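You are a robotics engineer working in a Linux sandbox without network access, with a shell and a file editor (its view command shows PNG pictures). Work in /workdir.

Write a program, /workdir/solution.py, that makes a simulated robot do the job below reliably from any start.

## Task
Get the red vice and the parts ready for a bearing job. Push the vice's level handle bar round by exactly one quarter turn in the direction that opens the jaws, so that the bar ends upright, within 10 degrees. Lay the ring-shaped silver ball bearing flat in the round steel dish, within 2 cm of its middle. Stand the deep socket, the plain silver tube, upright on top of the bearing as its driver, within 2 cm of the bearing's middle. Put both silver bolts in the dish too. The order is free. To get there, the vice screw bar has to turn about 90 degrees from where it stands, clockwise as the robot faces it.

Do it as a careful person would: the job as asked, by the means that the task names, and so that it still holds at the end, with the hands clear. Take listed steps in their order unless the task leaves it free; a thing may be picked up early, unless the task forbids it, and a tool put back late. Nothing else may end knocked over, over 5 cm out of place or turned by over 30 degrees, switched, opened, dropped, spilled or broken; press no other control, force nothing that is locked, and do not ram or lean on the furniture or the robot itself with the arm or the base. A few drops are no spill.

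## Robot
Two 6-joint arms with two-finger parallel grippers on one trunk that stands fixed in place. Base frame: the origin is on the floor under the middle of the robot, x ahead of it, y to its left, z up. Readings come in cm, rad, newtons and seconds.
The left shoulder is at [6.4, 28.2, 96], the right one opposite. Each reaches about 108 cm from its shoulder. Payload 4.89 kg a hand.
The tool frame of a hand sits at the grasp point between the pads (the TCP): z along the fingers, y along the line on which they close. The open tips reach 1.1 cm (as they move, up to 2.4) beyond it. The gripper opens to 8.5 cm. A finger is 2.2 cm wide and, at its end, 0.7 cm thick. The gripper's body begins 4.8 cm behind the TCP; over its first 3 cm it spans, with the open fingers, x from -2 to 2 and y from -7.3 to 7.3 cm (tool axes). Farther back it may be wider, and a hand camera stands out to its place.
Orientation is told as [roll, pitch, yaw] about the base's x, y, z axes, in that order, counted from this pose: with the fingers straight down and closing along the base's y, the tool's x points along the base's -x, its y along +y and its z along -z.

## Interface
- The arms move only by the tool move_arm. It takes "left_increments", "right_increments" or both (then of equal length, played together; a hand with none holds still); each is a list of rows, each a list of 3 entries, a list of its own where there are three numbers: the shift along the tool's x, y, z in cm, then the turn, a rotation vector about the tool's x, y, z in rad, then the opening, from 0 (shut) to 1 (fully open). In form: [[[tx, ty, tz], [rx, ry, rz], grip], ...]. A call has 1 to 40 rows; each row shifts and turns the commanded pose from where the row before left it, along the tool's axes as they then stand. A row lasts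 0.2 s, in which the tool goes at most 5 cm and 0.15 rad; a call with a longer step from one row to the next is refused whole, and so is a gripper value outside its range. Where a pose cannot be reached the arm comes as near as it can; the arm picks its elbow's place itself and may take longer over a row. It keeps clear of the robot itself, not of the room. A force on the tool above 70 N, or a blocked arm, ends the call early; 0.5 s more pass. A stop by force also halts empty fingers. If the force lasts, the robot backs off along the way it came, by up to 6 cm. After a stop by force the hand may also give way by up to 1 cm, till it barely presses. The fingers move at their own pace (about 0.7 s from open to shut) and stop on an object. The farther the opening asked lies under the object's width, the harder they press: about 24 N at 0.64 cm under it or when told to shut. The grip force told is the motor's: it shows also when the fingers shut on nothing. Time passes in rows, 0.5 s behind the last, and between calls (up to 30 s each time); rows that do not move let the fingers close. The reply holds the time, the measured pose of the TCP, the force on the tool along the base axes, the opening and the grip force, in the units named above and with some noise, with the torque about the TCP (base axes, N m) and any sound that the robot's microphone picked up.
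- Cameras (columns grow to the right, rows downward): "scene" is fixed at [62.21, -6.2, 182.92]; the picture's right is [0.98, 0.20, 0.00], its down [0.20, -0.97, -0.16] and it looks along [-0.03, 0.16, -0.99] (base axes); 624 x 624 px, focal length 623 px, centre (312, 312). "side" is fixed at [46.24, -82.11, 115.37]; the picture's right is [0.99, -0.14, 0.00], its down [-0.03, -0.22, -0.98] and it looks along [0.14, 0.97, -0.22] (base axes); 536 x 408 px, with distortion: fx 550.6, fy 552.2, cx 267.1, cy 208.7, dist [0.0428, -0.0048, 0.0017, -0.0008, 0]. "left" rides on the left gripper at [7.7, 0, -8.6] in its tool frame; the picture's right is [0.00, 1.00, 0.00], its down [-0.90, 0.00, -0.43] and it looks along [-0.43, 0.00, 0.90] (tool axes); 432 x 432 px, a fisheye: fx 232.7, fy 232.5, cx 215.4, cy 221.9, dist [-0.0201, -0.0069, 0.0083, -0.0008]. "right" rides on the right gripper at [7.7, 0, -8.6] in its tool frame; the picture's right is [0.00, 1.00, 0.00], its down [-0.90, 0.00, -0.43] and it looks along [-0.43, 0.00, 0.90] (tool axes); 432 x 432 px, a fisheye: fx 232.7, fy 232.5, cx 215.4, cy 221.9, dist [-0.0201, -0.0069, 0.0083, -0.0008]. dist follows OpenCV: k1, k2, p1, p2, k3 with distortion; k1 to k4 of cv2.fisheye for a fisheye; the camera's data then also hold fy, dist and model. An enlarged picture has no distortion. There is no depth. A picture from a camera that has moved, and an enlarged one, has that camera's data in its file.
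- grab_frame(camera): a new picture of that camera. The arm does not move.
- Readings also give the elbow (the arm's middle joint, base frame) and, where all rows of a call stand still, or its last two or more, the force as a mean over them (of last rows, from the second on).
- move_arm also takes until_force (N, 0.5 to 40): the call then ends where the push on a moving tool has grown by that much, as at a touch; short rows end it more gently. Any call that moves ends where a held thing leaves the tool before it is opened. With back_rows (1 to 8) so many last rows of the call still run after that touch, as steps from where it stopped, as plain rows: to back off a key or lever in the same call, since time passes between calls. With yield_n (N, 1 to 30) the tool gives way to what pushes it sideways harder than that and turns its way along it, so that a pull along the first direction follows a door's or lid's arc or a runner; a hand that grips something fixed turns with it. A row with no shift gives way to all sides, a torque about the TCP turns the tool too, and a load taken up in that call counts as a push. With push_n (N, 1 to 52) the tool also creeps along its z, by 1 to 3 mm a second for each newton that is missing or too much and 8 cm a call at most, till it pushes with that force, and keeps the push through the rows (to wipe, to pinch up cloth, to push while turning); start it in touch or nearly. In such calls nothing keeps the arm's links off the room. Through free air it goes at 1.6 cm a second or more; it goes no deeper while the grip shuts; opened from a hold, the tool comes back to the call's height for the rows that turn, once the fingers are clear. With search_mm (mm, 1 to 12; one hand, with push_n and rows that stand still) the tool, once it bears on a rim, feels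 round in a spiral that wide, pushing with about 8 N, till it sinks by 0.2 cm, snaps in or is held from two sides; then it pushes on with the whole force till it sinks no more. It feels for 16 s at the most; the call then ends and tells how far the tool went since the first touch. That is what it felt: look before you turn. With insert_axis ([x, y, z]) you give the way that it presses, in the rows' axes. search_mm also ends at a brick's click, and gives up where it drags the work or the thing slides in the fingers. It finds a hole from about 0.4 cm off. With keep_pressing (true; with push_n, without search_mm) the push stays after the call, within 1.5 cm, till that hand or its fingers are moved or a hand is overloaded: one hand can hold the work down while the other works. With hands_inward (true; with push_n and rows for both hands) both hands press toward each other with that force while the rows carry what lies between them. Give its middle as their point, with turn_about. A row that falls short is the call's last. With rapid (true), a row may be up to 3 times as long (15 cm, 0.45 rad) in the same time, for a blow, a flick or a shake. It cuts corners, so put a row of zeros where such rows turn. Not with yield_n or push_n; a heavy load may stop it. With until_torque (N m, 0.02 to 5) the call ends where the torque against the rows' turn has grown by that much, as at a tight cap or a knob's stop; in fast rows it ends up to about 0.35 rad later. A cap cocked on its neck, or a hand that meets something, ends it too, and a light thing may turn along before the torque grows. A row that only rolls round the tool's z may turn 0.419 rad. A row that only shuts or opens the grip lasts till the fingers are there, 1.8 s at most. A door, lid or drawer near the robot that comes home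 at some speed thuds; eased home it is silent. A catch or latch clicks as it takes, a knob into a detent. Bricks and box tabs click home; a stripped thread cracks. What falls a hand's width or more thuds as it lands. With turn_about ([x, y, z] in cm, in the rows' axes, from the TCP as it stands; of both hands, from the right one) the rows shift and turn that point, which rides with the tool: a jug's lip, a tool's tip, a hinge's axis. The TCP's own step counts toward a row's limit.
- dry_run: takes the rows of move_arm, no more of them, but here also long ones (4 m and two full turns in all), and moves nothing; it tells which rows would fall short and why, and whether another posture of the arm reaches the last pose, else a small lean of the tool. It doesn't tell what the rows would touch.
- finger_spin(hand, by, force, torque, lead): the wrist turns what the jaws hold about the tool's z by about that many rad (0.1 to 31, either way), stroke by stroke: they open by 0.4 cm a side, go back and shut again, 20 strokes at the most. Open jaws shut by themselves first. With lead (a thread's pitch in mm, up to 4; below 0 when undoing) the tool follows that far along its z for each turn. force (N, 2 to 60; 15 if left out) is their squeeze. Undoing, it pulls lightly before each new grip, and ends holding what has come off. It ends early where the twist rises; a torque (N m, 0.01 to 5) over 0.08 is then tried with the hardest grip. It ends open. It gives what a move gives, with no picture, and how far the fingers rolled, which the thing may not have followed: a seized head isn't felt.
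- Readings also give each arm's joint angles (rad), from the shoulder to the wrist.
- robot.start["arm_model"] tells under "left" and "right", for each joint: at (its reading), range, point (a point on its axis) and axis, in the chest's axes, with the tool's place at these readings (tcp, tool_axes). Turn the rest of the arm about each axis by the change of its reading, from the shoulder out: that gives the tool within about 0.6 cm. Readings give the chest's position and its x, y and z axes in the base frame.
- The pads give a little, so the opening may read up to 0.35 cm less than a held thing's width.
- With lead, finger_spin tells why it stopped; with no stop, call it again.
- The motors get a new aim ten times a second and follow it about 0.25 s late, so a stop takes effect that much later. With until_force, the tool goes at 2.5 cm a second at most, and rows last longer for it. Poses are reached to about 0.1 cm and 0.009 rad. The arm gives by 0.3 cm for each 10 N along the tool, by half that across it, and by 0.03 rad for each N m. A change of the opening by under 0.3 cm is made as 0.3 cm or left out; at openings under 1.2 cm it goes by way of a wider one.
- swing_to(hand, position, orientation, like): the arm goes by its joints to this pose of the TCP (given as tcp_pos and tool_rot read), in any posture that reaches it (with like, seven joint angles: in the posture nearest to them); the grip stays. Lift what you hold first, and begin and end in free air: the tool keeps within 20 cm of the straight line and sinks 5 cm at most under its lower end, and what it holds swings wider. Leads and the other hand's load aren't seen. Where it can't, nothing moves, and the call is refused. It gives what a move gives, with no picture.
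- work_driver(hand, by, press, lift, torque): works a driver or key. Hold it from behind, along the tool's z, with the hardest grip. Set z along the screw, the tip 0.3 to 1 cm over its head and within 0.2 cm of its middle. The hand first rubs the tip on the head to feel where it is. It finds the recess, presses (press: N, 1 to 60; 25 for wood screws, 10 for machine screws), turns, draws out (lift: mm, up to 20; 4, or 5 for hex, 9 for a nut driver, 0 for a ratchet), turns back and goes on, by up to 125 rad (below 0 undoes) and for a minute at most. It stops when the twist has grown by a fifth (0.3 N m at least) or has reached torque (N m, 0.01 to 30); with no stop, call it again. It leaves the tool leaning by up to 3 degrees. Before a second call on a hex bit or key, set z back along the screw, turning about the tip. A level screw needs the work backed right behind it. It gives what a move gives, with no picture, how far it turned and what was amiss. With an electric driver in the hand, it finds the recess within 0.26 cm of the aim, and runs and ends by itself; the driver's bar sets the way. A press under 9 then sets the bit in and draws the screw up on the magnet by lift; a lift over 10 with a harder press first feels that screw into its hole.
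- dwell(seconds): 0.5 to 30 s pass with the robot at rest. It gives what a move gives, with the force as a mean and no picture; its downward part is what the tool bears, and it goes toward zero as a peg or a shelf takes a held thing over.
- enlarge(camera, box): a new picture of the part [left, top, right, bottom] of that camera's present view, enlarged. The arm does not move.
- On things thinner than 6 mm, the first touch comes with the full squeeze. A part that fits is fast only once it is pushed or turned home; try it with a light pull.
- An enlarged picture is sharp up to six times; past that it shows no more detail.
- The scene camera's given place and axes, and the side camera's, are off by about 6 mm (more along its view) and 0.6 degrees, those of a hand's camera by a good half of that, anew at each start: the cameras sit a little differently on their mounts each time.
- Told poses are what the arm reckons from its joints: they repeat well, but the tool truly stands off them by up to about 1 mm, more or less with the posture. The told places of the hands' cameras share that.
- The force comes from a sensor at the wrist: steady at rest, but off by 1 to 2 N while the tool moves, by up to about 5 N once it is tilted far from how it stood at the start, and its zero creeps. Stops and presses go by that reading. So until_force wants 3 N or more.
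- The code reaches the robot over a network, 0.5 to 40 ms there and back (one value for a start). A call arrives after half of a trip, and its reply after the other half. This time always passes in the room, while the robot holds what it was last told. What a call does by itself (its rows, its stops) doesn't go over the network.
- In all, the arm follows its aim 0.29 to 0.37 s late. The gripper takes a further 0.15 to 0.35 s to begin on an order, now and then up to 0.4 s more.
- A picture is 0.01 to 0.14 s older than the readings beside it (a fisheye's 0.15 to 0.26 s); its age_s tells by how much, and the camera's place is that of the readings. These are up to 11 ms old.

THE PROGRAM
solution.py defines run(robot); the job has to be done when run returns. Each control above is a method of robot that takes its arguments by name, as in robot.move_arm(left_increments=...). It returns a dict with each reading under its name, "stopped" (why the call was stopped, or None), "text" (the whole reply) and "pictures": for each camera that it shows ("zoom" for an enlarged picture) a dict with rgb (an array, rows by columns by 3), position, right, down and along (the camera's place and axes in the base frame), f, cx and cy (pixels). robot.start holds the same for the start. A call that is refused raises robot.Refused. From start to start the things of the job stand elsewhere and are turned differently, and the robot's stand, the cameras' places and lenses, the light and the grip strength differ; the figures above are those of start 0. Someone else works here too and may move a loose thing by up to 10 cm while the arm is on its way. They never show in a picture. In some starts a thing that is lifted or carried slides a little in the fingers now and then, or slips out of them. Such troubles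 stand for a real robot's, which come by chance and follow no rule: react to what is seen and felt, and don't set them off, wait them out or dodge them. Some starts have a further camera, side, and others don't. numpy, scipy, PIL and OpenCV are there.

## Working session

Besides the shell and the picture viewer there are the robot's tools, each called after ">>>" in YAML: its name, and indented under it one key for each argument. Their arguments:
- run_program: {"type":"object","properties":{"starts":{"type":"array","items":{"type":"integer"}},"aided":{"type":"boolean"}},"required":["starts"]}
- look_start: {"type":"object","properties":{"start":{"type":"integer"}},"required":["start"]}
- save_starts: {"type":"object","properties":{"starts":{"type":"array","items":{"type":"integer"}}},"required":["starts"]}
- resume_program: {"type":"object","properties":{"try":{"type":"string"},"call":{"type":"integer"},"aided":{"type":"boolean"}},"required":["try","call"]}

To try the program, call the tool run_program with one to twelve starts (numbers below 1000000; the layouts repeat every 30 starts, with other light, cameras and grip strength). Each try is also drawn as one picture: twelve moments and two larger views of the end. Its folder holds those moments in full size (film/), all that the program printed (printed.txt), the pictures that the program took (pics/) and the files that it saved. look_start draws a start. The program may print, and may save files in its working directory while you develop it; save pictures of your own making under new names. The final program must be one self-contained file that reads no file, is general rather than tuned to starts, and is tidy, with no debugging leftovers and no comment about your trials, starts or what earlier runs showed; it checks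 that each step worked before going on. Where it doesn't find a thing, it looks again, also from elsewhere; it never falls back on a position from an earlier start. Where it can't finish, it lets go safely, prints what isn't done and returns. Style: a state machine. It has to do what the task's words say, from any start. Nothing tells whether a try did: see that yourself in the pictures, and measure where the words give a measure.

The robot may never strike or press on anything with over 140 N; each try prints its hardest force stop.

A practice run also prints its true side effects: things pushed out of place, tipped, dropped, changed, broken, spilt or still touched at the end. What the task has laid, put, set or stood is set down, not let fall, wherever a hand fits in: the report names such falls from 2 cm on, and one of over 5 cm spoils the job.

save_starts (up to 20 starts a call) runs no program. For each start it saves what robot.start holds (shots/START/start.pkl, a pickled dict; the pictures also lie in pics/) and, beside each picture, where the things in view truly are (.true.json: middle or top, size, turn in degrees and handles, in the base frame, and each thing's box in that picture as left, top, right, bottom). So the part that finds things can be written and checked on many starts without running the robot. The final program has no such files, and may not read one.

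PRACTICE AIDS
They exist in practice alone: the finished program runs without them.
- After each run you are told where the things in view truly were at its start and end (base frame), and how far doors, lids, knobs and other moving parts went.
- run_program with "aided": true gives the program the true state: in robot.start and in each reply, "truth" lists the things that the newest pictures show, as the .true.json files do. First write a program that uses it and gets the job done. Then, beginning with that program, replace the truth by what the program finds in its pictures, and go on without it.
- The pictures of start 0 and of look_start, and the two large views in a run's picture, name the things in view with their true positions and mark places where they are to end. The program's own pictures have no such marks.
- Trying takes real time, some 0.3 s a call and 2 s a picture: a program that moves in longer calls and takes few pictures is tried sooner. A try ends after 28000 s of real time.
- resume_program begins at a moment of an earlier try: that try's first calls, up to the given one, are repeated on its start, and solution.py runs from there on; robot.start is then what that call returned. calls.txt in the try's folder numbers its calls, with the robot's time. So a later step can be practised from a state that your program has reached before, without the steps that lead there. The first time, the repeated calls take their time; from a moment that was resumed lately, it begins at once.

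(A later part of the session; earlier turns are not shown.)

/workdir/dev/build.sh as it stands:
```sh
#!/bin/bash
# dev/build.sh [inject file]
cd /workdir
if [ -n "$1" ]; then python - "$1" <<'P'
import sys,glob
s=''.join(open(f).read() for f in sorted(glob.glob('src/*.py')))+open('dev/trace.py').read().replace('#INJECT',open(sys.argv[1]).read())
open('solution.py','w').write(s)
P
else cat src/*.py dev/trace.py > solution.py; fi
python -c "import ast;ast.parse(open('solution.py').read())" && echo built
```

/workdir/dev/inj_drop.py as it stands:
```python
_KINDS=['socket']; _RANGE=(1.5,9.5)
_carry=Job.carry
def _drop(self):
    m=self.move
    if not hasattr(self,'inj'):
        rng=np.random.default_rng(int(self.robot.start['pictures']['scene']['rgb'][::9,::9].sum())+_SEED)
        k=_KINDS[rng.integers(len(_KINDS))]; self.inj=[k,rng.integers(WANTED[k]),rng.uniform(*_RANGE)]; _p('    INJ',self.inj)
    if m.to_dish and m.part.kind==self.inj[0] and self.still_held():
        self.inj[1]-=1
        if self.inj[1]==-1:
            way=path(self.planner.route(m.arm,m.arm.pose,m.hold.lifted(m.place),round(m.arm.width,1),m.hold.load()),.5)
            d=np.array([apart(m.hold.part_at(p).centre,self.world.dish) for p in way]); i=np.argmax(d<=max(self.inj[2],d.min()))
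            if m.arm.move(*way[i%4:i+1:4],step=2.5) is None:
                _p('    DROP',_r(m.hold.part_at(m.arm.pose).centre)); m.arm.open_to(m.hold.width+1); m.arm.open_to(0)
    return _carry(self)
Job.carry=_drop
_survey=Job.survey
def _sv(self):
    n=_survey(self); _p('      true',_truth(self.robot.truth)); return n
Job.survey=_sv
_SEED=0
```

```bash
cd /workdir && dev/build.sh && cat dev/brief.py
```

```text
built
import sys,glob,re
for d in sorted(glob.glob('runs/'+sys.argv[1])):
    L=[l.rstrip() for l in open(d+'/log.txt') if not l.startswith(('      pic','      true'))]
    out=[]
    for l in L:
        if l.startswith('    stop'):
            if 'TOUCH' in l: out.append('T%s'%re.search(r'err \[.*?, .*?, (.*?)\]',l).group(1))
            else: out.append('<'+('slip' if 'held thing' in l else l[9:90])+'>')
        elif l.startswith('    '): out.append('<'+l[4:60]+'>')
        else:
            st,nx=l.split()[0].split('>'); w=l.split()
            if st in('choose','replan') and nx in('approach','carry'): out.append('| %s%s %s %s %s'%('RE'*(st=='replan'),w[4][0],re.match(r'[a-z~]+',w[5]).group(),'DISH' if 'DISH' in l else 'bench',w[-1]))
            elif st in('calibrate','feel_bench'): out.append('%s(%s)'%(st[:4],w[5]))
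            elif (st,nx) in(('approach','survey'),('approach','choose'),('grasp','survey'),('carry','replan'),('aim','replan'),('set_down','replan'),('set_down','recover'),('choose','finish'),('choose','survey'),('replan','finish'),('turn_bar','turn_bar'),('survey','survey')) or st=='finish': out.append(st+'>'+nx+(' '.join(w[1:4]) if st=='finish' else ''))
            elif st=='survey' and l.count(' s0.')!=4: out.append('MISSING')
    print(d[5:],' '.join(out)); print('   ',open(d+'/printed.txt').read().strip()[-300:])
```

>>> run_program:
  starts: [150,162,163,164,166,167,168,169,170,171,175,176]
  aided: true

```text
start 150: the program ran to its end; ended at 323 s after 157 calls; force stops 0; side effects: none; picture: runs/031_start150/film.png
truly, at the start (base frame, cm): vice screw bar middle [55.0, 12.0, 84.6], turned to 0.0 degrees (shut 0.0, open 200.0); ball bearing race middle [68.1, -7.2, 80.6], turned 40.0 degrees; steel parts dish middle [83.2, 12.7, 82.1], turned 3.0 degrees; deep socket middle [67.8, -16.7, 83.0], turned -99.0 degrees; bolt middle [83.9, -11.2, 80.9], turned 125.0 degrees; bolt middle [90.3, -2.1, 80.9], turned 108.0 degrees; bench grinder plug middle [64.9, 29.5, 88.5], turned 90.0 degrees; vice jaw middle [62.5, 12.0, 87.0], slid to 0.0 (shut 0.0, open 8.0); bench grinder cord middle [71.3, 33.9, 81.2]; bench grinder wheels middle [83.0, 50.0, 92.5], turned to 0.0 degrees (shut 0.0, open 180.0)
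truly, at the end (base frame, cm): vice screw bar middle [54.8, 12.0, 84.6], turned to 89.6 degrees (shut 0.0, open 200.0); ball bearing race middle [83.3, 12.7, 82.0], turned 84.0 degrees; steel parts dish middle [83.2, 12.7, 82.1], turned 3.0 degrees; deep socket middle [83.4, 12.8, 85.6], turned -100.0 degrees; bolt middle [79.8, 12.8, 82.3], turned 85.0 degrees; bolt middle [86.8, 13.7, 82.3], turned 107.0 degrees; bench grinder plug middle [64.9, 29.5, 88.5], turned 90.0 degrees
truly, parts that move: vice screw bar turns from 0 (shut) to 200 (open) degrees: 0 at the start, 0 to 89.6 on the way, 89.6 at the end; vice jaw slides from 0 (shut) to 80 (open) mm: 0 at the start, 0 to 1.5 on the way, 1.5 at the end; bench grinder wheels turns from 0 (shut) to 180 (open) degrees: 0 at the start, 0 to 0 on the way, 0 at the end; shop scale tare button slides from 0 (shut) to 2 (open) mm: -0 at the start, -0 to -0 on the way, -0 at the end
The job is done.

start 162: the program ran to its end; ended at 391 s after 192 calls; force stops 0; side effects: none; picture: runs/031_start162/film.png
truly, at the start (base frame, cm): vice screw bar middle [55.0, 17.0, 84.6], turned to 0.0 degrees (shut 0.0, open 200.0); ball bearing race middle [82.7, -0.5, 80.6], turned 178.0 degrees; steel parts dish middle [87.9, 26.2, 82.1], turned 113.0 degrees; deep socket middle [71.7, -22.6, 83.0], turned -142.0 degrees; bolt middle [71.0, 3.9, 80.9], turned 179.0 degrees; bolt middle [74.1, -10.0, 80.9], turned 145.0 degrees; bench grinder plug middle [64.9, 34.5, 88.5], turned 90.0 degrees; vice jaw middle [62.5, 17.0, 87.0], slid to 0.0 (shut 0.0, open 8.0); bench grinder cord middle [71.3, 38.9, 81.2]; bench grinder wheels middle [83.0, 55.0, 92.5], turned to 0.0 degrees (shut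 0.0, open 180.0)
truly, at the end (base frame, cm): vice screw bar middle [54.8, 17.0, 84.6], turned to 90.9 degrees (shut 0.0, open 200.0); ball bearing race middle [88.0, 26.2, 82.0], turned 132.0 degrees; steel parts dish middle [87.9, 26.2, 82.1], turned 113.0 degrees; deep socket middle [88.0, 26.4, 85.6], turned -142.0 degrees; bolt middle [88.9, 23.0, 82.3], turned -167.0 degrees; bolt middle [87.0, 30.1, 82.3], turned -165.0 degrees; bench grinder plug middle [64.9, 34.5, 88.5], turned 90.0 degrees
truly, parts that move: vice screw bar turns from 0 (shut) to 200 (open) degrees: 0 at the start, 0 to 90.9 on the way, 90.9 at the end; vice jaw slides from 0 (shut) to 80 (open) mm: 0 at the start, 0 to 1.5 on the way, 1.5 at the end; bench grinder wheels turns from 0 (shut) to 180 (open) degrees: 0 at the start, 0 to 0 on the way, 0 at the end; shop scale tare button slides from 0 (shut) to 2 (open) mm: -0 at the start, -0 to -0 on the way, -0 at the end
The job is done.

start 163: the program ran to its end; ended at 450 s after 211 calls; force stops 0; side effects: none; picture: runs/031_start163/film.png
truly, at the start (base frame, cm): vice screw bar middle [55.0, 12.0, 84.6], turned to 0.0 degrees (shut 0.0, open 200.0); ball bearing race middle [80.6, 7.2, 80.6], turned -88.0 degrees; steel parts dish middle [93.7, 24.6, 82.1], turned -6.0 degrees; deep socket middle [78.0, -14.6, 83.0], turned 72.0 degrees; bolt middle [91.9, -22.4, 80.9], turned 92.0 degrees; bolt middle [75.0, -27.0, 80.9], turned -68.0 degrees; bench grinder plug middle [64.9, 29.5, 88.5], turned 90.0 degrees; bench grinder wheels middle [83.0, 50.0, 92.5], turned to 0.0 degrees (shut 0.0, open 180.0); bench grinder cord middle [71.3, 33.9, 81.2]; vice jaw middle [62.5, 12.0, 87.0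], slid to 0.0 (shut 0.0, open 8.0)
truly, at the end (base frame, cm): vice screw bar middle [54.8, 12.0, 84.6], turned to 90.2 degrees (shut 0.0, open 200.0); ball bearing race middle [93.8, 24.7, 82.0], turned -88.0 degrees; steel parts dish middle [93.7, 24.6, 82.1], turned -6.0 degrees; deep socket middle [93.6, 24.8, 85.6], turned 68.0 degrees; bolt middle [97.3, 26.5, 82.3], turned 119.0 degrees; bolt middle [90.1, 23.6, 82.3], turned -80.0 degrees; bench grinder plug middle [64.9, 29.5, 88.5], turned 90.0 degrees
truly, parts that move: vice screw bar turns from 0 (shut) to 200 (open) degrees: 0 at the start, 0 to 90.2 on the way, 90.2 at the end; bench grinder wheels turns from 0 (shut) to 180 (open) degrees: 0 at the start, 0 to 0 on the way, 0 at the end; vice jaw slides from 0 (shut) to 80 (open) mm: 0 at the start, 0 to 1.5 on the way, 1.5 at the end; shop scale tare button slides from 0 (shut) to 2 (open) mm: -0 at the start, -0 to -0 on the way, -0 at the end
The job is done.

start 164: the program ran to its end; ended at 381 s after 183 calls; force stops 0; side effects: none; picture: runs/031_start164/film.png
truly, at the start (base frame, cm): vice screw bar middle [55.0, 7.0, 84.6], turned to 0.0 degrees (shut 0.0, open 200.0); ball bearing race middle [63.8, -13.4, 80.6], turned 58.0 degrees; steel parts dish middle [86.2, 14.1, 82.1], turned -22.0 degrees; deep socket middle [79.8, -8.9, 83.0], turned -86.0 degrees; bolt middle [71.4, -10.3, 80.9], turned -100.0 degrees; bolt middle [75.9, -2.4, 80.9], turned 76.0 degrees; bench grinder plug middle [64.8, 24.5, 88.5], turned 90.0 degrees; vice jaw middle [62.5, 7.0, 87.0], slid to 0.0 (shut 0.0, open 8.0); bench grinder cord middle [71.3, 28.9, 81.2]; bench grinder wheels middle [83.0, 45.0, 92.5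], turned to 0.0 degrees (shut 0.0, open 180.0)
truly, at the end (base frame, cm): vice screw bar middle [54.8, 7.0, 84.6], turned to 90.2 degrees (shut 0.0, open 200.0); ball bearing race middle [86.2, 13.9, 82.0], turned 103.0 degrees; steel parts dish middle [86.2, 14.1, 82.1], turned -22.0 degrees; deep socket middle [86.2, 13.8, 85.6], turned -87.0 degrees; bolt middle [82.7, 13.1, 82.3], turned -75.0 degrees; bolt middle [89.9, 14.6, 82.0], turned 108.0 degrees; bench grinder plug middle [64.8, 24.5, 88.5], turned 90.0 degrees
truly, parts that move: vice screw bar turns from 0 (shut) to 200 (open) degrees: 0 at the start, 0 to 90.2 on the way, 90.2 at the end; vice jaw slides from 0 (shut) to 80 (open) mm: 0 at the start, 0 to 1.5 on the way, 1.5 at the end; bench grinder wheels turns from 0 (shut) to 180 (open) degrees: 0 at the start, 0 to 0 on the way, 0 at the end; shop scale tare button slides from 0 (shut) to 2 (open) mm: -0 at the start, -0 to -0 on the way, -0 at the end
The job is done.

start 166: the program ran to its end; ended at 488 s after 233 calls; force stops 0; side effects: none; picture: runs/031_start166/film.png
truly, at the start (base frame, cm): vice screw bar middle [55.0, 12.0, 84.6], turned to 0.0 degrees (shut 0.0, open 200.0); ball bearing race middle [77.7, -12.6, 80.6], turned 159.0 degrees; steel parts dish middle [95.8, 25.2, 82.1], turned -114.0 degrees; deep socket middle [83.0, -0.9, 83.0], turned -26.0 degrees; bolt middle [88.8, 8.1, 80.9], turned 170.0 degrees; bolt middle [86.8, -19.4, 80.9], turned 147.0 degrees; bench grinder plug middle [64.9, 29.5, 88.5], turned 90.0 degrees; bench grinder wheels middle [83.0, 50.0, 92.5], turned to 0.0 degrees (shut 0.0, open 180.0); bench grinder cord middle [71.3, 33.9, 81.2]; vice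 jaw middle [62.5, 12.0, 87.0], slid to 0.0 (shut 0.0, open 8.0)
truly, at the end (base frame, cm): vice screw bar middle [54.8, 12.0, 84.6], turned to 89.8 degrees (shut 0.0, open 200.0); ball bearing race middle [95.7, 25.1, 82.0], turned -127.0 degrees; steel parts dish middle [95.8, 25.2, 82.1], turned -114.0 degrees; deep socket middle [95.6, 25.0, 85.6], turned -10.0 degrees; bolt middle [98.3, 28.9, 82.3], turned 150.0 degrees; bolt middle [94.2, 22.2, 82.0], turned 147.0 degrees; bench grinder plug middle [64.9, 29.5, 88.5], turned 90.0 degrees
truly, parts that move: vice screw bar turns from 0 (shut) to 200 (open) degrees: 0 at the start, 0 to 89.8 on the way, 89.8 at the end; bench grinder wheels turns from 0 (shut) to 180 (open) degrees: 0 at the start, 0 to 0 on the way, 0 at the end; vice jaw slides from 0 (shut) to 80 (open) mm: 0 at the start, 0 to 1.5 on the way, 1.5 at the end; shop scale tare button slides from 0 (shut) to 2 (open) mm: -0 at the start, -0 to -0 on the way, -0 at the end
The job is done.

start 167: the program ran to its end; ended at 397 s after 178 calls; force stops 0; side effects: none; picture: runs/031_start167/film.png
truly, at the start (base frame, cm): vice screw bar middle [55.0, 12.0, 84.6], turned to 0.0 degrees (shut 0.0, open 200.0); ball bearing race middle [68.3, -20.6, 80.6], turned -21.0 degrees; steel parts dish middle [89.5, 29.4, 82.1], turned 26.0 degrees; deep socket middle [77.3, -5.5, 83.0], turned 117.0 degrees; bolt middle [83.2, -24.7, 80.9], turned 78.0 degrees; bolt middle [82.2, 4.4, 80.9], turned 12.0 degrees; bench grinder plug middle [64.9, 29.5, 88.5], turned 90.0 degrees; vice jaw middle [62.5, 12.0, 87.0], slid to 0.0 (shut 0.0, open 8.0); bench grinder cord middle [71.3, 33.9, 81.2]; bench grinder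 wheels middle [83.0, 50.0, 92.5], turned to 0.0 degrees (shut 0.0, open 180.0)
truly, at the end (base frame, cm): vice screw bar middle [54.8, 12.0, 84.6], turned to 90.0 degrees (shut 0.0, open 200.0); ball bearing race middle [89.5, 29.3, 82.0], turned -51.0 degrees; steel parts dish middle [89.5, 29.4, 82.1], turned 26.0 degrees; deep socket middle [89.5, 29.3, 85.6], turned 130.0 degrees; bolt middle [90.5, 25.7, 82.3], turned 15.0 degrees; bolt middle [88.6, 32.8, 82.3], turned 15.0 degrees; bench grinder plug middle [64.9, 29.5, 88.5], turned 90.0 degrees
truly, parts that move: vice screw bar turns from 0 (shut) to 200 (open) degrees: 0 at the start, 0 to 90 on the way, 90 at the end; vice jaw slides from 0 (shut) to 80 (open) mm: 0 at the start, 0 to 1.5 on the way, 1.5 at the end; bench grinder wheels turns from 0 (shut) to 180 (open) degrees: 0 at the start, 0 to 0 on the way, 0 at the end; shop scale tare button slides from 0 (shut) to 2 (open) mm: -0 at the start, -0 to -0 on the way, -0 at the end
The job is done.

start 168: the program ran to its end; ended at 425 s after 190 calls; force stops 0; side effects: none; picture: runs/031_start168/film.png
truly, at the start (base frame, cm): vice screw bar middle [55.0, 12.0, 84.6], turned to 0.0 degrees (shut 0.0, open 200.0); ball bearing race middle [90.1, -3.0, 80.6], turned -60.0 degrees; steel parts dish middle [88.1, 25.1, 82.1], turned 120.0 degrees; deep socket middle [71.0, -24.9, 83.0], turned -150.0 degrees; bolt middle [65.1, -8.5, 80.9], turned -170.0 degrees; bolt middle [92.9, -22.1, 80.9], turned -5.0 degrees; bench grinder plug middle [64.9, 29.5, 88.5], turned 90.0 degrees; vice jaw middle [62.5, 12.0, 87.0], slid to 0.0 (shut 0.0, open 8.0); bench grinder cord middle [71.3, 33.9, 81.2];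 bench grinder wheels middle [83.0, 50.0, 92.5], turned to 0.0 degrees (shut 0.0, open 180.0)
truly, at the end (base frame, cm): vice screw bar middle [54.8, 12.0, 84.6], turned to 90.6 degrees (shut 0.0, open 200.0); ball bearing race middle [88.0, 24.9, 82.0], turned 76.0 degrees; steel parts dish middle [88.1, 25.1, 82.1], turned 120.0 degrees; deep socket middle [88.0, 24.9, 85.6], turned -157.0 degrees; bolt middle [87.4, 28.9, 82.3], turned -166.0 degrees; bolt middle [89.1, 21.4, 82.3], turned 15.0 degrees; bench grinder plug middle [64.9, 29.5, 88.5], turned 90.0 degrees
truly, parts that move: vice screw bar turns from 0 (shut) to 200 (open) degrees: 0 at the start, 0 to 90.6 on the way, 90.6 at the end; vice jaw slides from 0 (shut) to 80 (open) mm: 0 at the start, 0 to 1.5 on the way, 1.5 at the end; bench grinder wheels turns from 0 (shut) to 180 (open) degrees: 0 at the start, 0 to 0 on the way, 0 at the end; shop scale tare button slides from 0 (shut) to 2 (open) mm: -0 at the start, -0 to -0 on the way, -0 at the end
The job is done.

start 169: the program ran to its end; ended at 403 s after 211 calls; force stops 0; side effects: none; picture: runs/031_start169/film.png
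truly, at the start (base frame, cm): vice screw bar middle [55.0, 17.0, 84.6], turned to 0.0 degrees (shut 0.0, open 200.0); ball bearing race middle [64.1, 4.5, 80.6], turned 178.0 degrees; steel parts dish middle [87.7, 18.7, 82.1], turned -11.0 degrees; deep socket middle [84.5, 4.1, 83.0], turned -80.0 degrees; bolt middle [86.4, -3.2, 80.9], turned -17.0 degrees; bolt middle [79.1, -17.4, 80.9], turned 164.0 degrees; bench grinder plug middle [64.9, 34.5, 88.5], turned 90.0 degrees; vice jaw middle [62.5, 17.0, 87.0], slid to 0.0 (shut 0.0, open 8.0); bench grinder cord middle [71.3, 38.9, 81.2]; bench grinder wheels middle [83.0, 55.0, 92.5], turned to 0.0 degrees (shut 0.0, open 180.0)
truly, at the end (base frame, cm): vice screw bar middle [54.8, 17.0, 84.6], turned to 92.0 degrees (shut 0.0, open 200.0); ball bearing race middle [87.5, 18.8, 82.0], turned 178.0 degrees; steel parts dish middle [87.7, 18.7, 82.1], turned -11.0 degrees; deep socket middle [87.6, 18.8, 85.6], turned -80.0 degrees; bolt middle [88.7, 22.5, 82.2], turned -9.0 degrees; bolt middle [86.9, 15.2, 82.3], turned 162.0 degrees; bench grinder plug middle [64.9, 34.5, 88.5], turned 90.0 degrees
truly, parts that move: vice screw bar turns from 0 (shut) to 200 (open) degrees: 0 at the start, 0 to 92 on the way, 92 at the end; vice jaw slides from 0 (shut) to 80 (open) mm: 0 at the start, 0 to 1.5 on the way, 1.5 at the end; bench grinder wheels turns from 0 (shut) to 180 (open) degrees: 0 at the start, 0 to 0 on the way, 0 at the end; shop scale tare button slides from 0 (shut) to 2 (open) mm: -0 at the start, -0 to -0 on the way, -0 at the end
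The job is done.

start 170: the program ran to its end; ended at 359 s after 157 calls; force stops 0; side effects: none; picture: runs/031_start170/film.png
truly, at the start (base frame, cm): vice screw bar middle [55.0, 12.0, 84.6], turned to 0.0 degrees (shut 0.0, open 200.0); ball bearing race middle [88.0, 3.3, 80.6], turned -26.0 degrees; steel parts dish middle [90.3, 32.0, 82.1], turned 133.0 degrees; deep socket middle [74.5, -0.9, 83.0], turned -5.0 degrees; bolt middle [88.0, -20.5, 80.9], turned 167.0 degrees; bolt middle [82.4, 7.2, 80.9], turned 77.0 degrees; bench grinder plug middle [64.8, 29.5, 88.5], turned 90.0 degrees; vice jaw middle [62.5, 12.0, 87.0], slid to 0.0 (shut 0.0, open 8.0); bench grinder cord middle [71.3, 33.9, 81.2]; bench grinder wheels middle [83.0, 50.0, 92.5], turned to 0.0 degrees (shut 0.0, open 180.0)
truly, at the end (base frame, cm): vice screw bar middle [54.8, 12.0, 84.6], turned to 89.1 degrees (shut 0.0, open 200.0); ball bearing race middle [90.3, 32.1, 82.0], turned -57.0 degrees; steel parts dish middle [90.3, 32.0, 82.1], turned 133.0 degrees; deep socket middle [90.2, 32.3, 85.6], turned 27.0 degrees; bolt middle [93.5, 34.1, 82.3], turned -70.0 degrees; bolt middle [87.9, 29.5, 82.3], turned 135.0 degrees; bench grinder plug middle [64.8, 29.5, 88.5], turned 90.0 degrees
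truly, parts that move: vice screw bar turns from 0 (shut) to 200 (open) degrees: 0 at the start, 0 to 89.1 on the way, 89.1 at the end; vice jaw slides from 0 (shut) to 80 (open) mm: 0 at the start, 0 to 1.5 on the way, 1.5 at the end; bench grinder wheels turns from 0 (shut) to 180 (open) degrees: 0 at the start, 0 to 0 on the way, 0 at the end; shop scale tare button slides from 0 (shut) to 2 (open) mm: -0 at the start, -0 to -0 on the way, -0 at the end
The job is done.

start 171: the program ran to its end; ended at 330 s after 157 calls; force stops 0; side effects: none; picture: runs/031_start171/film.png
truly, at the start (base frame, cm): vice screw bar middle [55.0, 7.0, 84.6], turned to 0.0 degrees (shut 0.0, open 200.0); ball bearing race middle [90.0, -27.4, 80.6], turned 26.0 degrees; steel parts dish middle [89.5, -10.5, 82.1], turned -179.0 degrees; deep socket middle [62.3, -8.1, 83.0], turned 140.0 degrees; bolt middle [75.8, -27.7, 80.9], turned -41.0 degrees; bolt middle [61.9, -19.3, 80.9], turned 67.0 degrees; vice jaw middle [62.5, 7.0, 87.0], slid to 0.0 (shut 0.0, open 8.0); bench grinder plug middle [64.8, 24.5, 88.5], turned 90.0 degrees; bench grinder cord middle [71.3, 28.9, 81.2]; bench grinder wheels middle [83.0, 45.0, 92.5], turned to 0.0 degrees (shut 0.0, open 180.0)
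truly, at the end (base frame, cm): vice screw bar middle [54.8, 7.0, 84.6], turned to 89.6 degrees (shut 0.0, open 200.0); ball bearing race middle [89.6, -10.5, 82.0], turned -20.0 degrees; steel parts dish middle [89.5, -10.5, 82.1], turned -179.0 degrees; deep socket middle [89.6, -10.7, 85.6], turned 140.0 degrees; bolt middle [92.8, -12.5, 82.3], turned 60.0 degrees; bolt middle [86.6, -8.8, 82.3], turned 61.0 degrees; bench grinder plug middle [64.8, 24.5, 88.5], turned 90.0 degrees
truly, parts that move: vice screw bar turns from 0 (shut) to 200 (open) degrees: 0 at the start, 0 to 89.6 on the way, 89.6 at the end; vice jaw slides from 0 (shut) to 80 (open) mm: 0 at the start, 0 to 1.5 on the way, 1.5 at the end; bench grinder wheels turns from 0 (shut) to 180 (open) degrees: 0 at the start, 0 to 0 on the way, 0 at the end; shop scale tare button slides from 0 (shut) to 2 (open) mm: -0 at the start, -0 to -0 on the way, -0 at the end
The job is done.

start 175: the program ran to its end; ended at 396 s after 204 calls; force stops 0; side effects: none; picture: runs/031_start175/film.png
truly, at the start (base frame, cm): vice screw bar middle [55.0, 17.0, 84.6], turned to 0.0 degrees (shut 0.0, open 200.0); ball bearing race middle [94.1, 12.9, 80.6], turned -88.0 degrees; steel parts dish middle [90.3, 28.4, 82.1], turned -47.0 degrees; deep socket middle [74.0, 5.2, 83.0], turned 74.0 degrees; bolt middle [84.4, -19.2, 80.9], turned -37.0 degrees; bolt middle [83.1, -7.6, 80.9], turned 122.0 degrees; bench grinder plug middle [64.9, 34.5, 88.5], turned 90.0 degrees; bench grinder wheels middle [83.0, 55.0, 92.5], turned to 0.0 degrees (shut 0.0, open 180.0); bench grinder cord middle [71.3, 38.9, 81.2]; vice jaw middle [62.5, 17.0, 87.0], slid to 0.0 (shut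 0.0, open 8.0)
truly, at the end (base frame, cm): vice screw bar middle [54.8, 17.0, 84.6], turned to 90.8 degrees (shut 0.0, open 200.0); ball bearing race middle [90.3, 28.3, 82.0], turned -28.0 degrees; steel parts dish middle [90.3, 28.4, 82.1], turned -47.0 degrees; deep socket middle [90.3, 28.4, 85.6], turned 74.0 degrees; bolt middle [87.7, 25.7, 82.3], turned -48.0 degrees; bolt middle [93.5, 30.3, 82.3], turned 120.0 degrees; bench grinder plug middle [64.9, 34.5, 88.5], turned 90.0 degrees
truly, parts that move: vice screw bar turns from 0 (shut) to 200 (open) degrees: 0 at the start, 0 to 90.8 on the way, 90.8 at the end; bench grinder wheels turns from 0 (shut) to 180 (open) degrees: 0 at the start, 0 to 0 on the way, 0 at the end; vice jaw slides from 0 (shut) to 80 (open) mm: 0 at the start, 0 to 1.5 on the way, 1.5 at the end; shop scale tare button slides from 0 (shut) to 2 (open) mm: -0 at the start, -0 to -0 on the way, -0 at the end
The job is done.

start 176: the program ran to its end; ended at 407 s after 193 calls; force stops 0; side effects: none; picture: runs/031_start176/film.png
truly, at the start (base frame, cm): vice screw bar middle [55.0, 17.0, 84.6], turned to 0.0 degrees (shut 0.0, open 200.0); ball bearing race middle [93.3, 2.0, 80.6], turned 155.0 degrees; steel parts dish middle [88.8, 20.4, 82.1], turned 104.0 degrees; deep socket middle [87.2, -9.5, 83.0], turned 157.0 degrees; bolt middle [70.5, -13.6, 80.9], turned -50.0 degrees; bolt middle [61.3, -5.8, 80.9], turned -88.0 degrees; bench grinder plug middle [64.9, 34.5, 88.5], turned 90.0 degrees; vice jaw middle [62.5, 17.0, 87.0], slid to 0.0 (shut 0.0, open 8.0); bench grinder cord middle [71.3, 38.9, 81.2]; bench grinder wheels middle [83.0, 55.0, 92.5], turned to 0.0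 degrees (shut 0.0, open 180.0)
truly, at the end (base frame, cm): vice screw bar middle [54.8, 17.0, 84.6], turned to 88.7 degrees (shut 0.0, open 200.0); ball bearing race middle [88.7, 20.4, 82.0], turned -164.0 degrees; steel parts dish middle [88.8, 20.4, 82.1], turned 104.0 degrees; deep socket middle [88.7, 20.4, 85.6], turned 157.0 degrees; bolt middle [92.3, 21.3, 82.3], turned -75.0 degrees; bolt middle [85.1, 19.6, 82.3], turned -76.0 degrees; bench grinder plug middle [64.9, 34.5, 88.5], turned 90.0 degrees
truly, parts that move: vice screw bar turns from 0 (shut) to 200 (open) degrees: 0 at the start, 0 to 88.7 on the way, 88.7 at the end; vice jaw slides from 0 (shut) to 80 (open) mm: 0 at the start, 0 to 1.5 on the way, 1.5 at the end; bench grinder wheels turns from 0 (shut) to 180 (open) degrees: 0 at the start, 0 to 0 on the way, 0 at the end; shop scale tare button slides from 0 (shut) to 2 (open) mm: -0 at the start, -0 to -0 on the way, -0 at the end
The job is done.
```

```bash
cd /workdir && python dev/brief.py '031_*'; cat /tmp/mc1.txt
```

```text
031_start150 cali(80.37) T1.12 feel(79.99) turn_bar>turn_bar | l bolt DISH 2.0 T0.94 | l bolt DISH 1.9 T0.84 | l bearing DISH 0.5 T0.93 | l socket DISH 0.1 T0.96 choose>finish finish>None[322 cpu 60]
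    The job is done.
031_start162 cali(80.16) T1.36 feel(80.02) turn_bar>turn_bar | l bolt DISH 1.2 grasp>survey | l bolt DISH 1.2 T0.93 | l bolt DISH 1.2 T0.82 | l bearing DISH 0.7 T0.92 | l socket DISH 0.4 T0.93 choose>finish finish>None[372 cpu 100]
    The job is done.
031_start163 cali(79.96) T1.52 feel(79.98) turn_bar>turn_bar | r bolt bench 1.1 T1.98 | l bolt DISH 2.6 T0.78 | l bolt DISH 1.4 grasp>survey | l bolt DISH 1.4 T0.76 | l bearing DISH 0.5 T0.83 | l socket DISH 0.1 T0.86 choose>finish finish>None[430 cpu 114]
    The job is done.
031_start164 cali(80.18) T1.3 feel(79.98) turn_bar>turn_bar | r bolt DISH 5.2 <slip> | l bolt DISH 1.3 T0.75 | l bolt DISH 2.3 T0.87 | l bearing DISH 0.4 T0.91 | l socket DISH 0.1 T0.79 choose>finish finish>None[380 cpu 90]
    The job is done.
031_start166 cali(79.98) T1.52 feel(80.01) turn_bar>turn_bar | l bolt DISH 1.8 T0.63 | l bolt DISH 6.3 <slip> | l bolt DISH 4.1 T0.93 | l bearing DISH 1.2 <slip> | l bearing DISH 1.2 <slip> | l bearing DISH 1.1 grasp>survey | l bearing DISH 1.1 T0.95 | l socket DISH 0.3 T0.93 choose>finish finish>None[468 cpu 113]
    The job is done.
031_start167 cali(79.86) T1.61 feel(79.97) turn_bar>turn_bar | l bolt DISH 1.2 T0.82 | r bolt bench 1.8 T1.96 | l bolt DISH 1.3 T0.77 | l bearing DISH 0.5 T0.94 | l socket DISH 0.0 T0.86 choose>finish finish>None[397 cpu 85]
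    The job is done.
031_start168 cali(79.83) T1.66 feel(80.00) turn_bar>turn_bar | l bolt DISH 1.2 T0.79 | r bolt bench 0.8 grasp>survey | r bolt bench 1.4 T1.9 | l bolt DISH 1.3 T0.85 | l bearing DISH 1.3 T0.92 | l socket DISH 0.3 T0.94 choose>finish finish>None[424 cpu 99]
    The job is done.
031_start169 cali(79.81) T1.65 feel(79.96) turn_bar>turn_bar | l bolt DISH 1.5 T0.86 | l bolt DISH 1.7 <slip> | l bolt DISH 2.2 T0.97 | l bearing DISH 1.3 T1.44 | l socket DISH 0.0 T0.9 choose>finish finish>None[402 cpu 118]
    The job is done.
031_start170 cali(80.22) T1.19 feel(79.91) turn_bar>turn_bar | l bolt DISH 1.6 T0.8 | l bolt DISH 5.2 T1.03 | l bearing DISH 1.1 T0.92 | l socket DISH 0.1 T1.01 choose>finish finish>None[358 cpu 85]
    The job is done.
031_start171 cali(80.38) T1.11 feel(79.99) turn_bar>turn_bar | r bolt DISH 1.3 T0.88 | r bolt DISH 1.4 T0.84 | r bearing DISH 0.6 T0.84 | r socket DISH 0.1 T0.89 choose>finish finish>None[329 cpu 67]
    The job is done.
031_start175 cali(80.06) T1.37 feel(79.94) turn_bar>turn_bar | l bolt DISH 1.2 T0.88 | l bolt DISH 3.4 grasp>survey | l bolt DISH 1.4 T0.84 | l bearing DISH 0.8 T0.95 | l socket DISH 0.1 T0.93 choose>finish finish>None[376 cpu 105]
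    The job is done.
031_start176 cali(79.82) T1.62 feel(79.95) turn_bar>turn_bar | l bolt DISH 1.2 grasp>survey | l bolt DISH 1.6 T0.92 | l bolt DISH 1.2 T0.91 | l bearing DISH 1.1 T0.94 | l socket DISH 0.6 T0.94 choose>finish finish>None[407 cpu 114]
    The job is done.
029_start135 dish [100.   18.6] vice [54.9  6.9]
   0 ok   lbo>5 SLIP[91.1 0.3 h27 r20.4] lbo>6 lbo>7 lbe>4 lso>2 46s
   1 ok   lbo>5 lbo>7 SLIP[97.9 3.9 h-31 r14.9] lbo>6 lbe>4 lso>3 23s
   2 ok   lbo>5 lbo>7 lbe>4 SHOVE[78 -7] lso>2 SLIP[82.5 -0.7 h0 r26.1] lso>2 30s
   3 ok   lbo>5 SLIP[84.3 -6.5 h-69 r29.6] lbo>6 lbo>8 SHOVE[86 -11] lbe>4 lso>3 36s
   4 ok   lbo>5 SLIP[85.9 -3.0 h108 r25.9] lbo>6 SHOVE[80 -0] lbo>10 lbe>5 lso>3 77s
   5 ok   lbo>5 lbo>7 SHOVE[85 -17] lbe>4 SLIP[86.4 -11.3 h0 r32.9] lbe>4 lso>2 101s
029_start112 dish [ 89.6 -41.7] vice [ 50.8 -27. ]
   0 ok   rbo>1 rbo>1 SLIP[46.0 -57.5 h79 r46.3] rbo>2 SHOVE[43 -69] rbe>0 rso>0 76s
   1 ok   rbo>1 rbo>1 rbe>1 rso>0 SLIP~[63.2 -63.0 h-15 r33.9] rso^_0 rso>0 22s
   2 ok   rbo>1 rbo>1 SLIP[66.6 -48.0 h163 r23.9] SHOVE[70 -54] rbo>1 rbe>1 rso>0 38s
   3 ok   rbo>1 rbo>1 SLIP[68.5 -48.0 h-28 r22.0] rbo>1 rbe>1 rso>0 27s
   4 ok   rbo>1 SLIP[79.3 -42.1 h165 r10.3] rbo>1 rbo>2 rbe>1 rso>0 81s
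   5 ok   rbo>1 SHOVE[35 -64] rbo>1 rbe>1 SLIP[63.0 -56.7 h0 r30.5] rbe>1 rso>0 35s
030_start161 dish [85.2 15.8] vice [55.  11.9]
   0 ok   rbo>2 SHOVE[65 -17] lbo>1 rbe>2 rso>1 SLIP~[89.6 -12.1 h54 r28.2] rso^_1 lso>0 55s
   1 ok   rbo>2 SLIP[89.2 3.2 h-51 r13.2] lbo>1 lbo>1 lbe>2 rso>2 53s
   2 ok   SHOVE[81 4] lbo>1 SLIP[80.8 14.6 h107 r4.5] lbo>8 lbo>2 rbe>2 rso>1 26s
   3 ok   rbo>2 lbo>1 lbe>2 SLIP[90.1 2.3 h0 r14.3] lbe>1 rso>2 11s
   4 ok   rbo>2 lbo>1 SLIP[66.8 -12.9 h-63 r34.1] lbo>1 rbe>2 rso>1 16s
   5 ok   rbo>2 lbo>1 SLIP[63.1 -14.5 h1 r37.5] SHOVE[70 -9] lbo>1 lbe>2 rso>2 35s
029_start113 dish [ 80.4 -17.6] vice [72.  15.1]
   0 ok   lbo>2 lbo>3 lbe>3 SLIP[71.3 -8.5 h0 r13.0] lbe>3 lso>1 29s
   1 ok   lbo>2 lbo>3 lbe>3 SLIP[69.5 -8.7 h0 r14.0] lbe>3 lso>1 26s
   2 ok   lbo>2 SLIP[69.9 -15.1 h157 r10.8] lbo>2 lbo>3 SHOVE[61 -8] lbe>2 lso>1 31s
   3 ok   lbo>2 lbo>3 lbe>3 lso>1 SLIP[78.4 -17.8 h0 r2.0] lso>1 30s
   4 ok   SHOVE[41 -7] lbo>2 lbo>3 lbe>2 SLIP[71.3 -9.9 h0 r12.0] lbe>5 lso>1 45s
   5 ok   lbo>2 lbo>3 SLIP[34.8 -24.5 h-96 r46.1] lbo>3 lbe>3 lso>1 24s
027_start24 dish [91.4 27.8] vice [54.8 12. ]
   0 ok   lbo>5 lbo>4 SLIP[82.2 -21.6 h178 r50.2] SHOVE[84 -14] lbo>2 lbe>1 lso>0 32s
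   1 ok   lbo>5 lbo>4 SHOVE[93 2] lbe>3 SLIP[96.9 7.9 h0 r20.6] lbe_1 lbe>1 lso>0 24s
   2 ok   lbo>5 lbo>4 SLIP[95.9 11.1 h-14 r17.3] lbo>2 SHOVE[85 7] lbe>1 lso>0 25s
   3 ok   lbo>5 lbo>4 SLIP[86.3 1.1 h-56 r27.2] lbo>9 lbe>1 lso>0 28s
   4 ok   lbo>5 SLIP[88.5 -2.9 h51 r30.8] lbo>4 SHOVE[88 -11] rbo_1 lbo>2 lbe>1 lso>0 48s
   5 ok   lbo>5 lbo>4 lbe>1 lso>0 SLIP[89.9 24.2 h0 r3.9] lso>1 23s
027_start28 dish [83.  18.5] vice [54.8 16.8]
   0 ok   lbo>1 lbo>2 lbe>3 SLIP[82.1 7.3 h0 r11.2] lbe>1 lso>0 13s
   1 ok   lbo>1 SHOVE[93 -7] rbo>2 lbe>4 lso>0 SLIP[84.5 17.9 h0 r1.6] lso>0 14s
   2 ok   lbo>1 lbo>2 lbe>3 SLIP[85.2 19.7 h0 r2.5] lbe>5 lso>0 13s
   3 ok   lbo>1 SLIP[82.6 13.1 h-81 r5.4] lbo>4 lbo>2 rbe>2 lso>0 28s
   4 ok   lbo>1 lbo>2 lbe>2 SLIP[85.3 6.4 h0 r12.2] SHOVE[78 6] lbe>0 lso>0 14s
   5 ok   lbo>1 SLIP[79.8 6.7 h33 r12.2] lbo>2 lbo>2 lbe>3 lso>0 22s
```

```bash
cd /workdir && sed -i 's/_RANGE=(1.5,9.5)/_RANGE=(8.5,16)/' dev/inj_drop.py && dev/build.sh dev/inj_drop.py
```

```text
built
```

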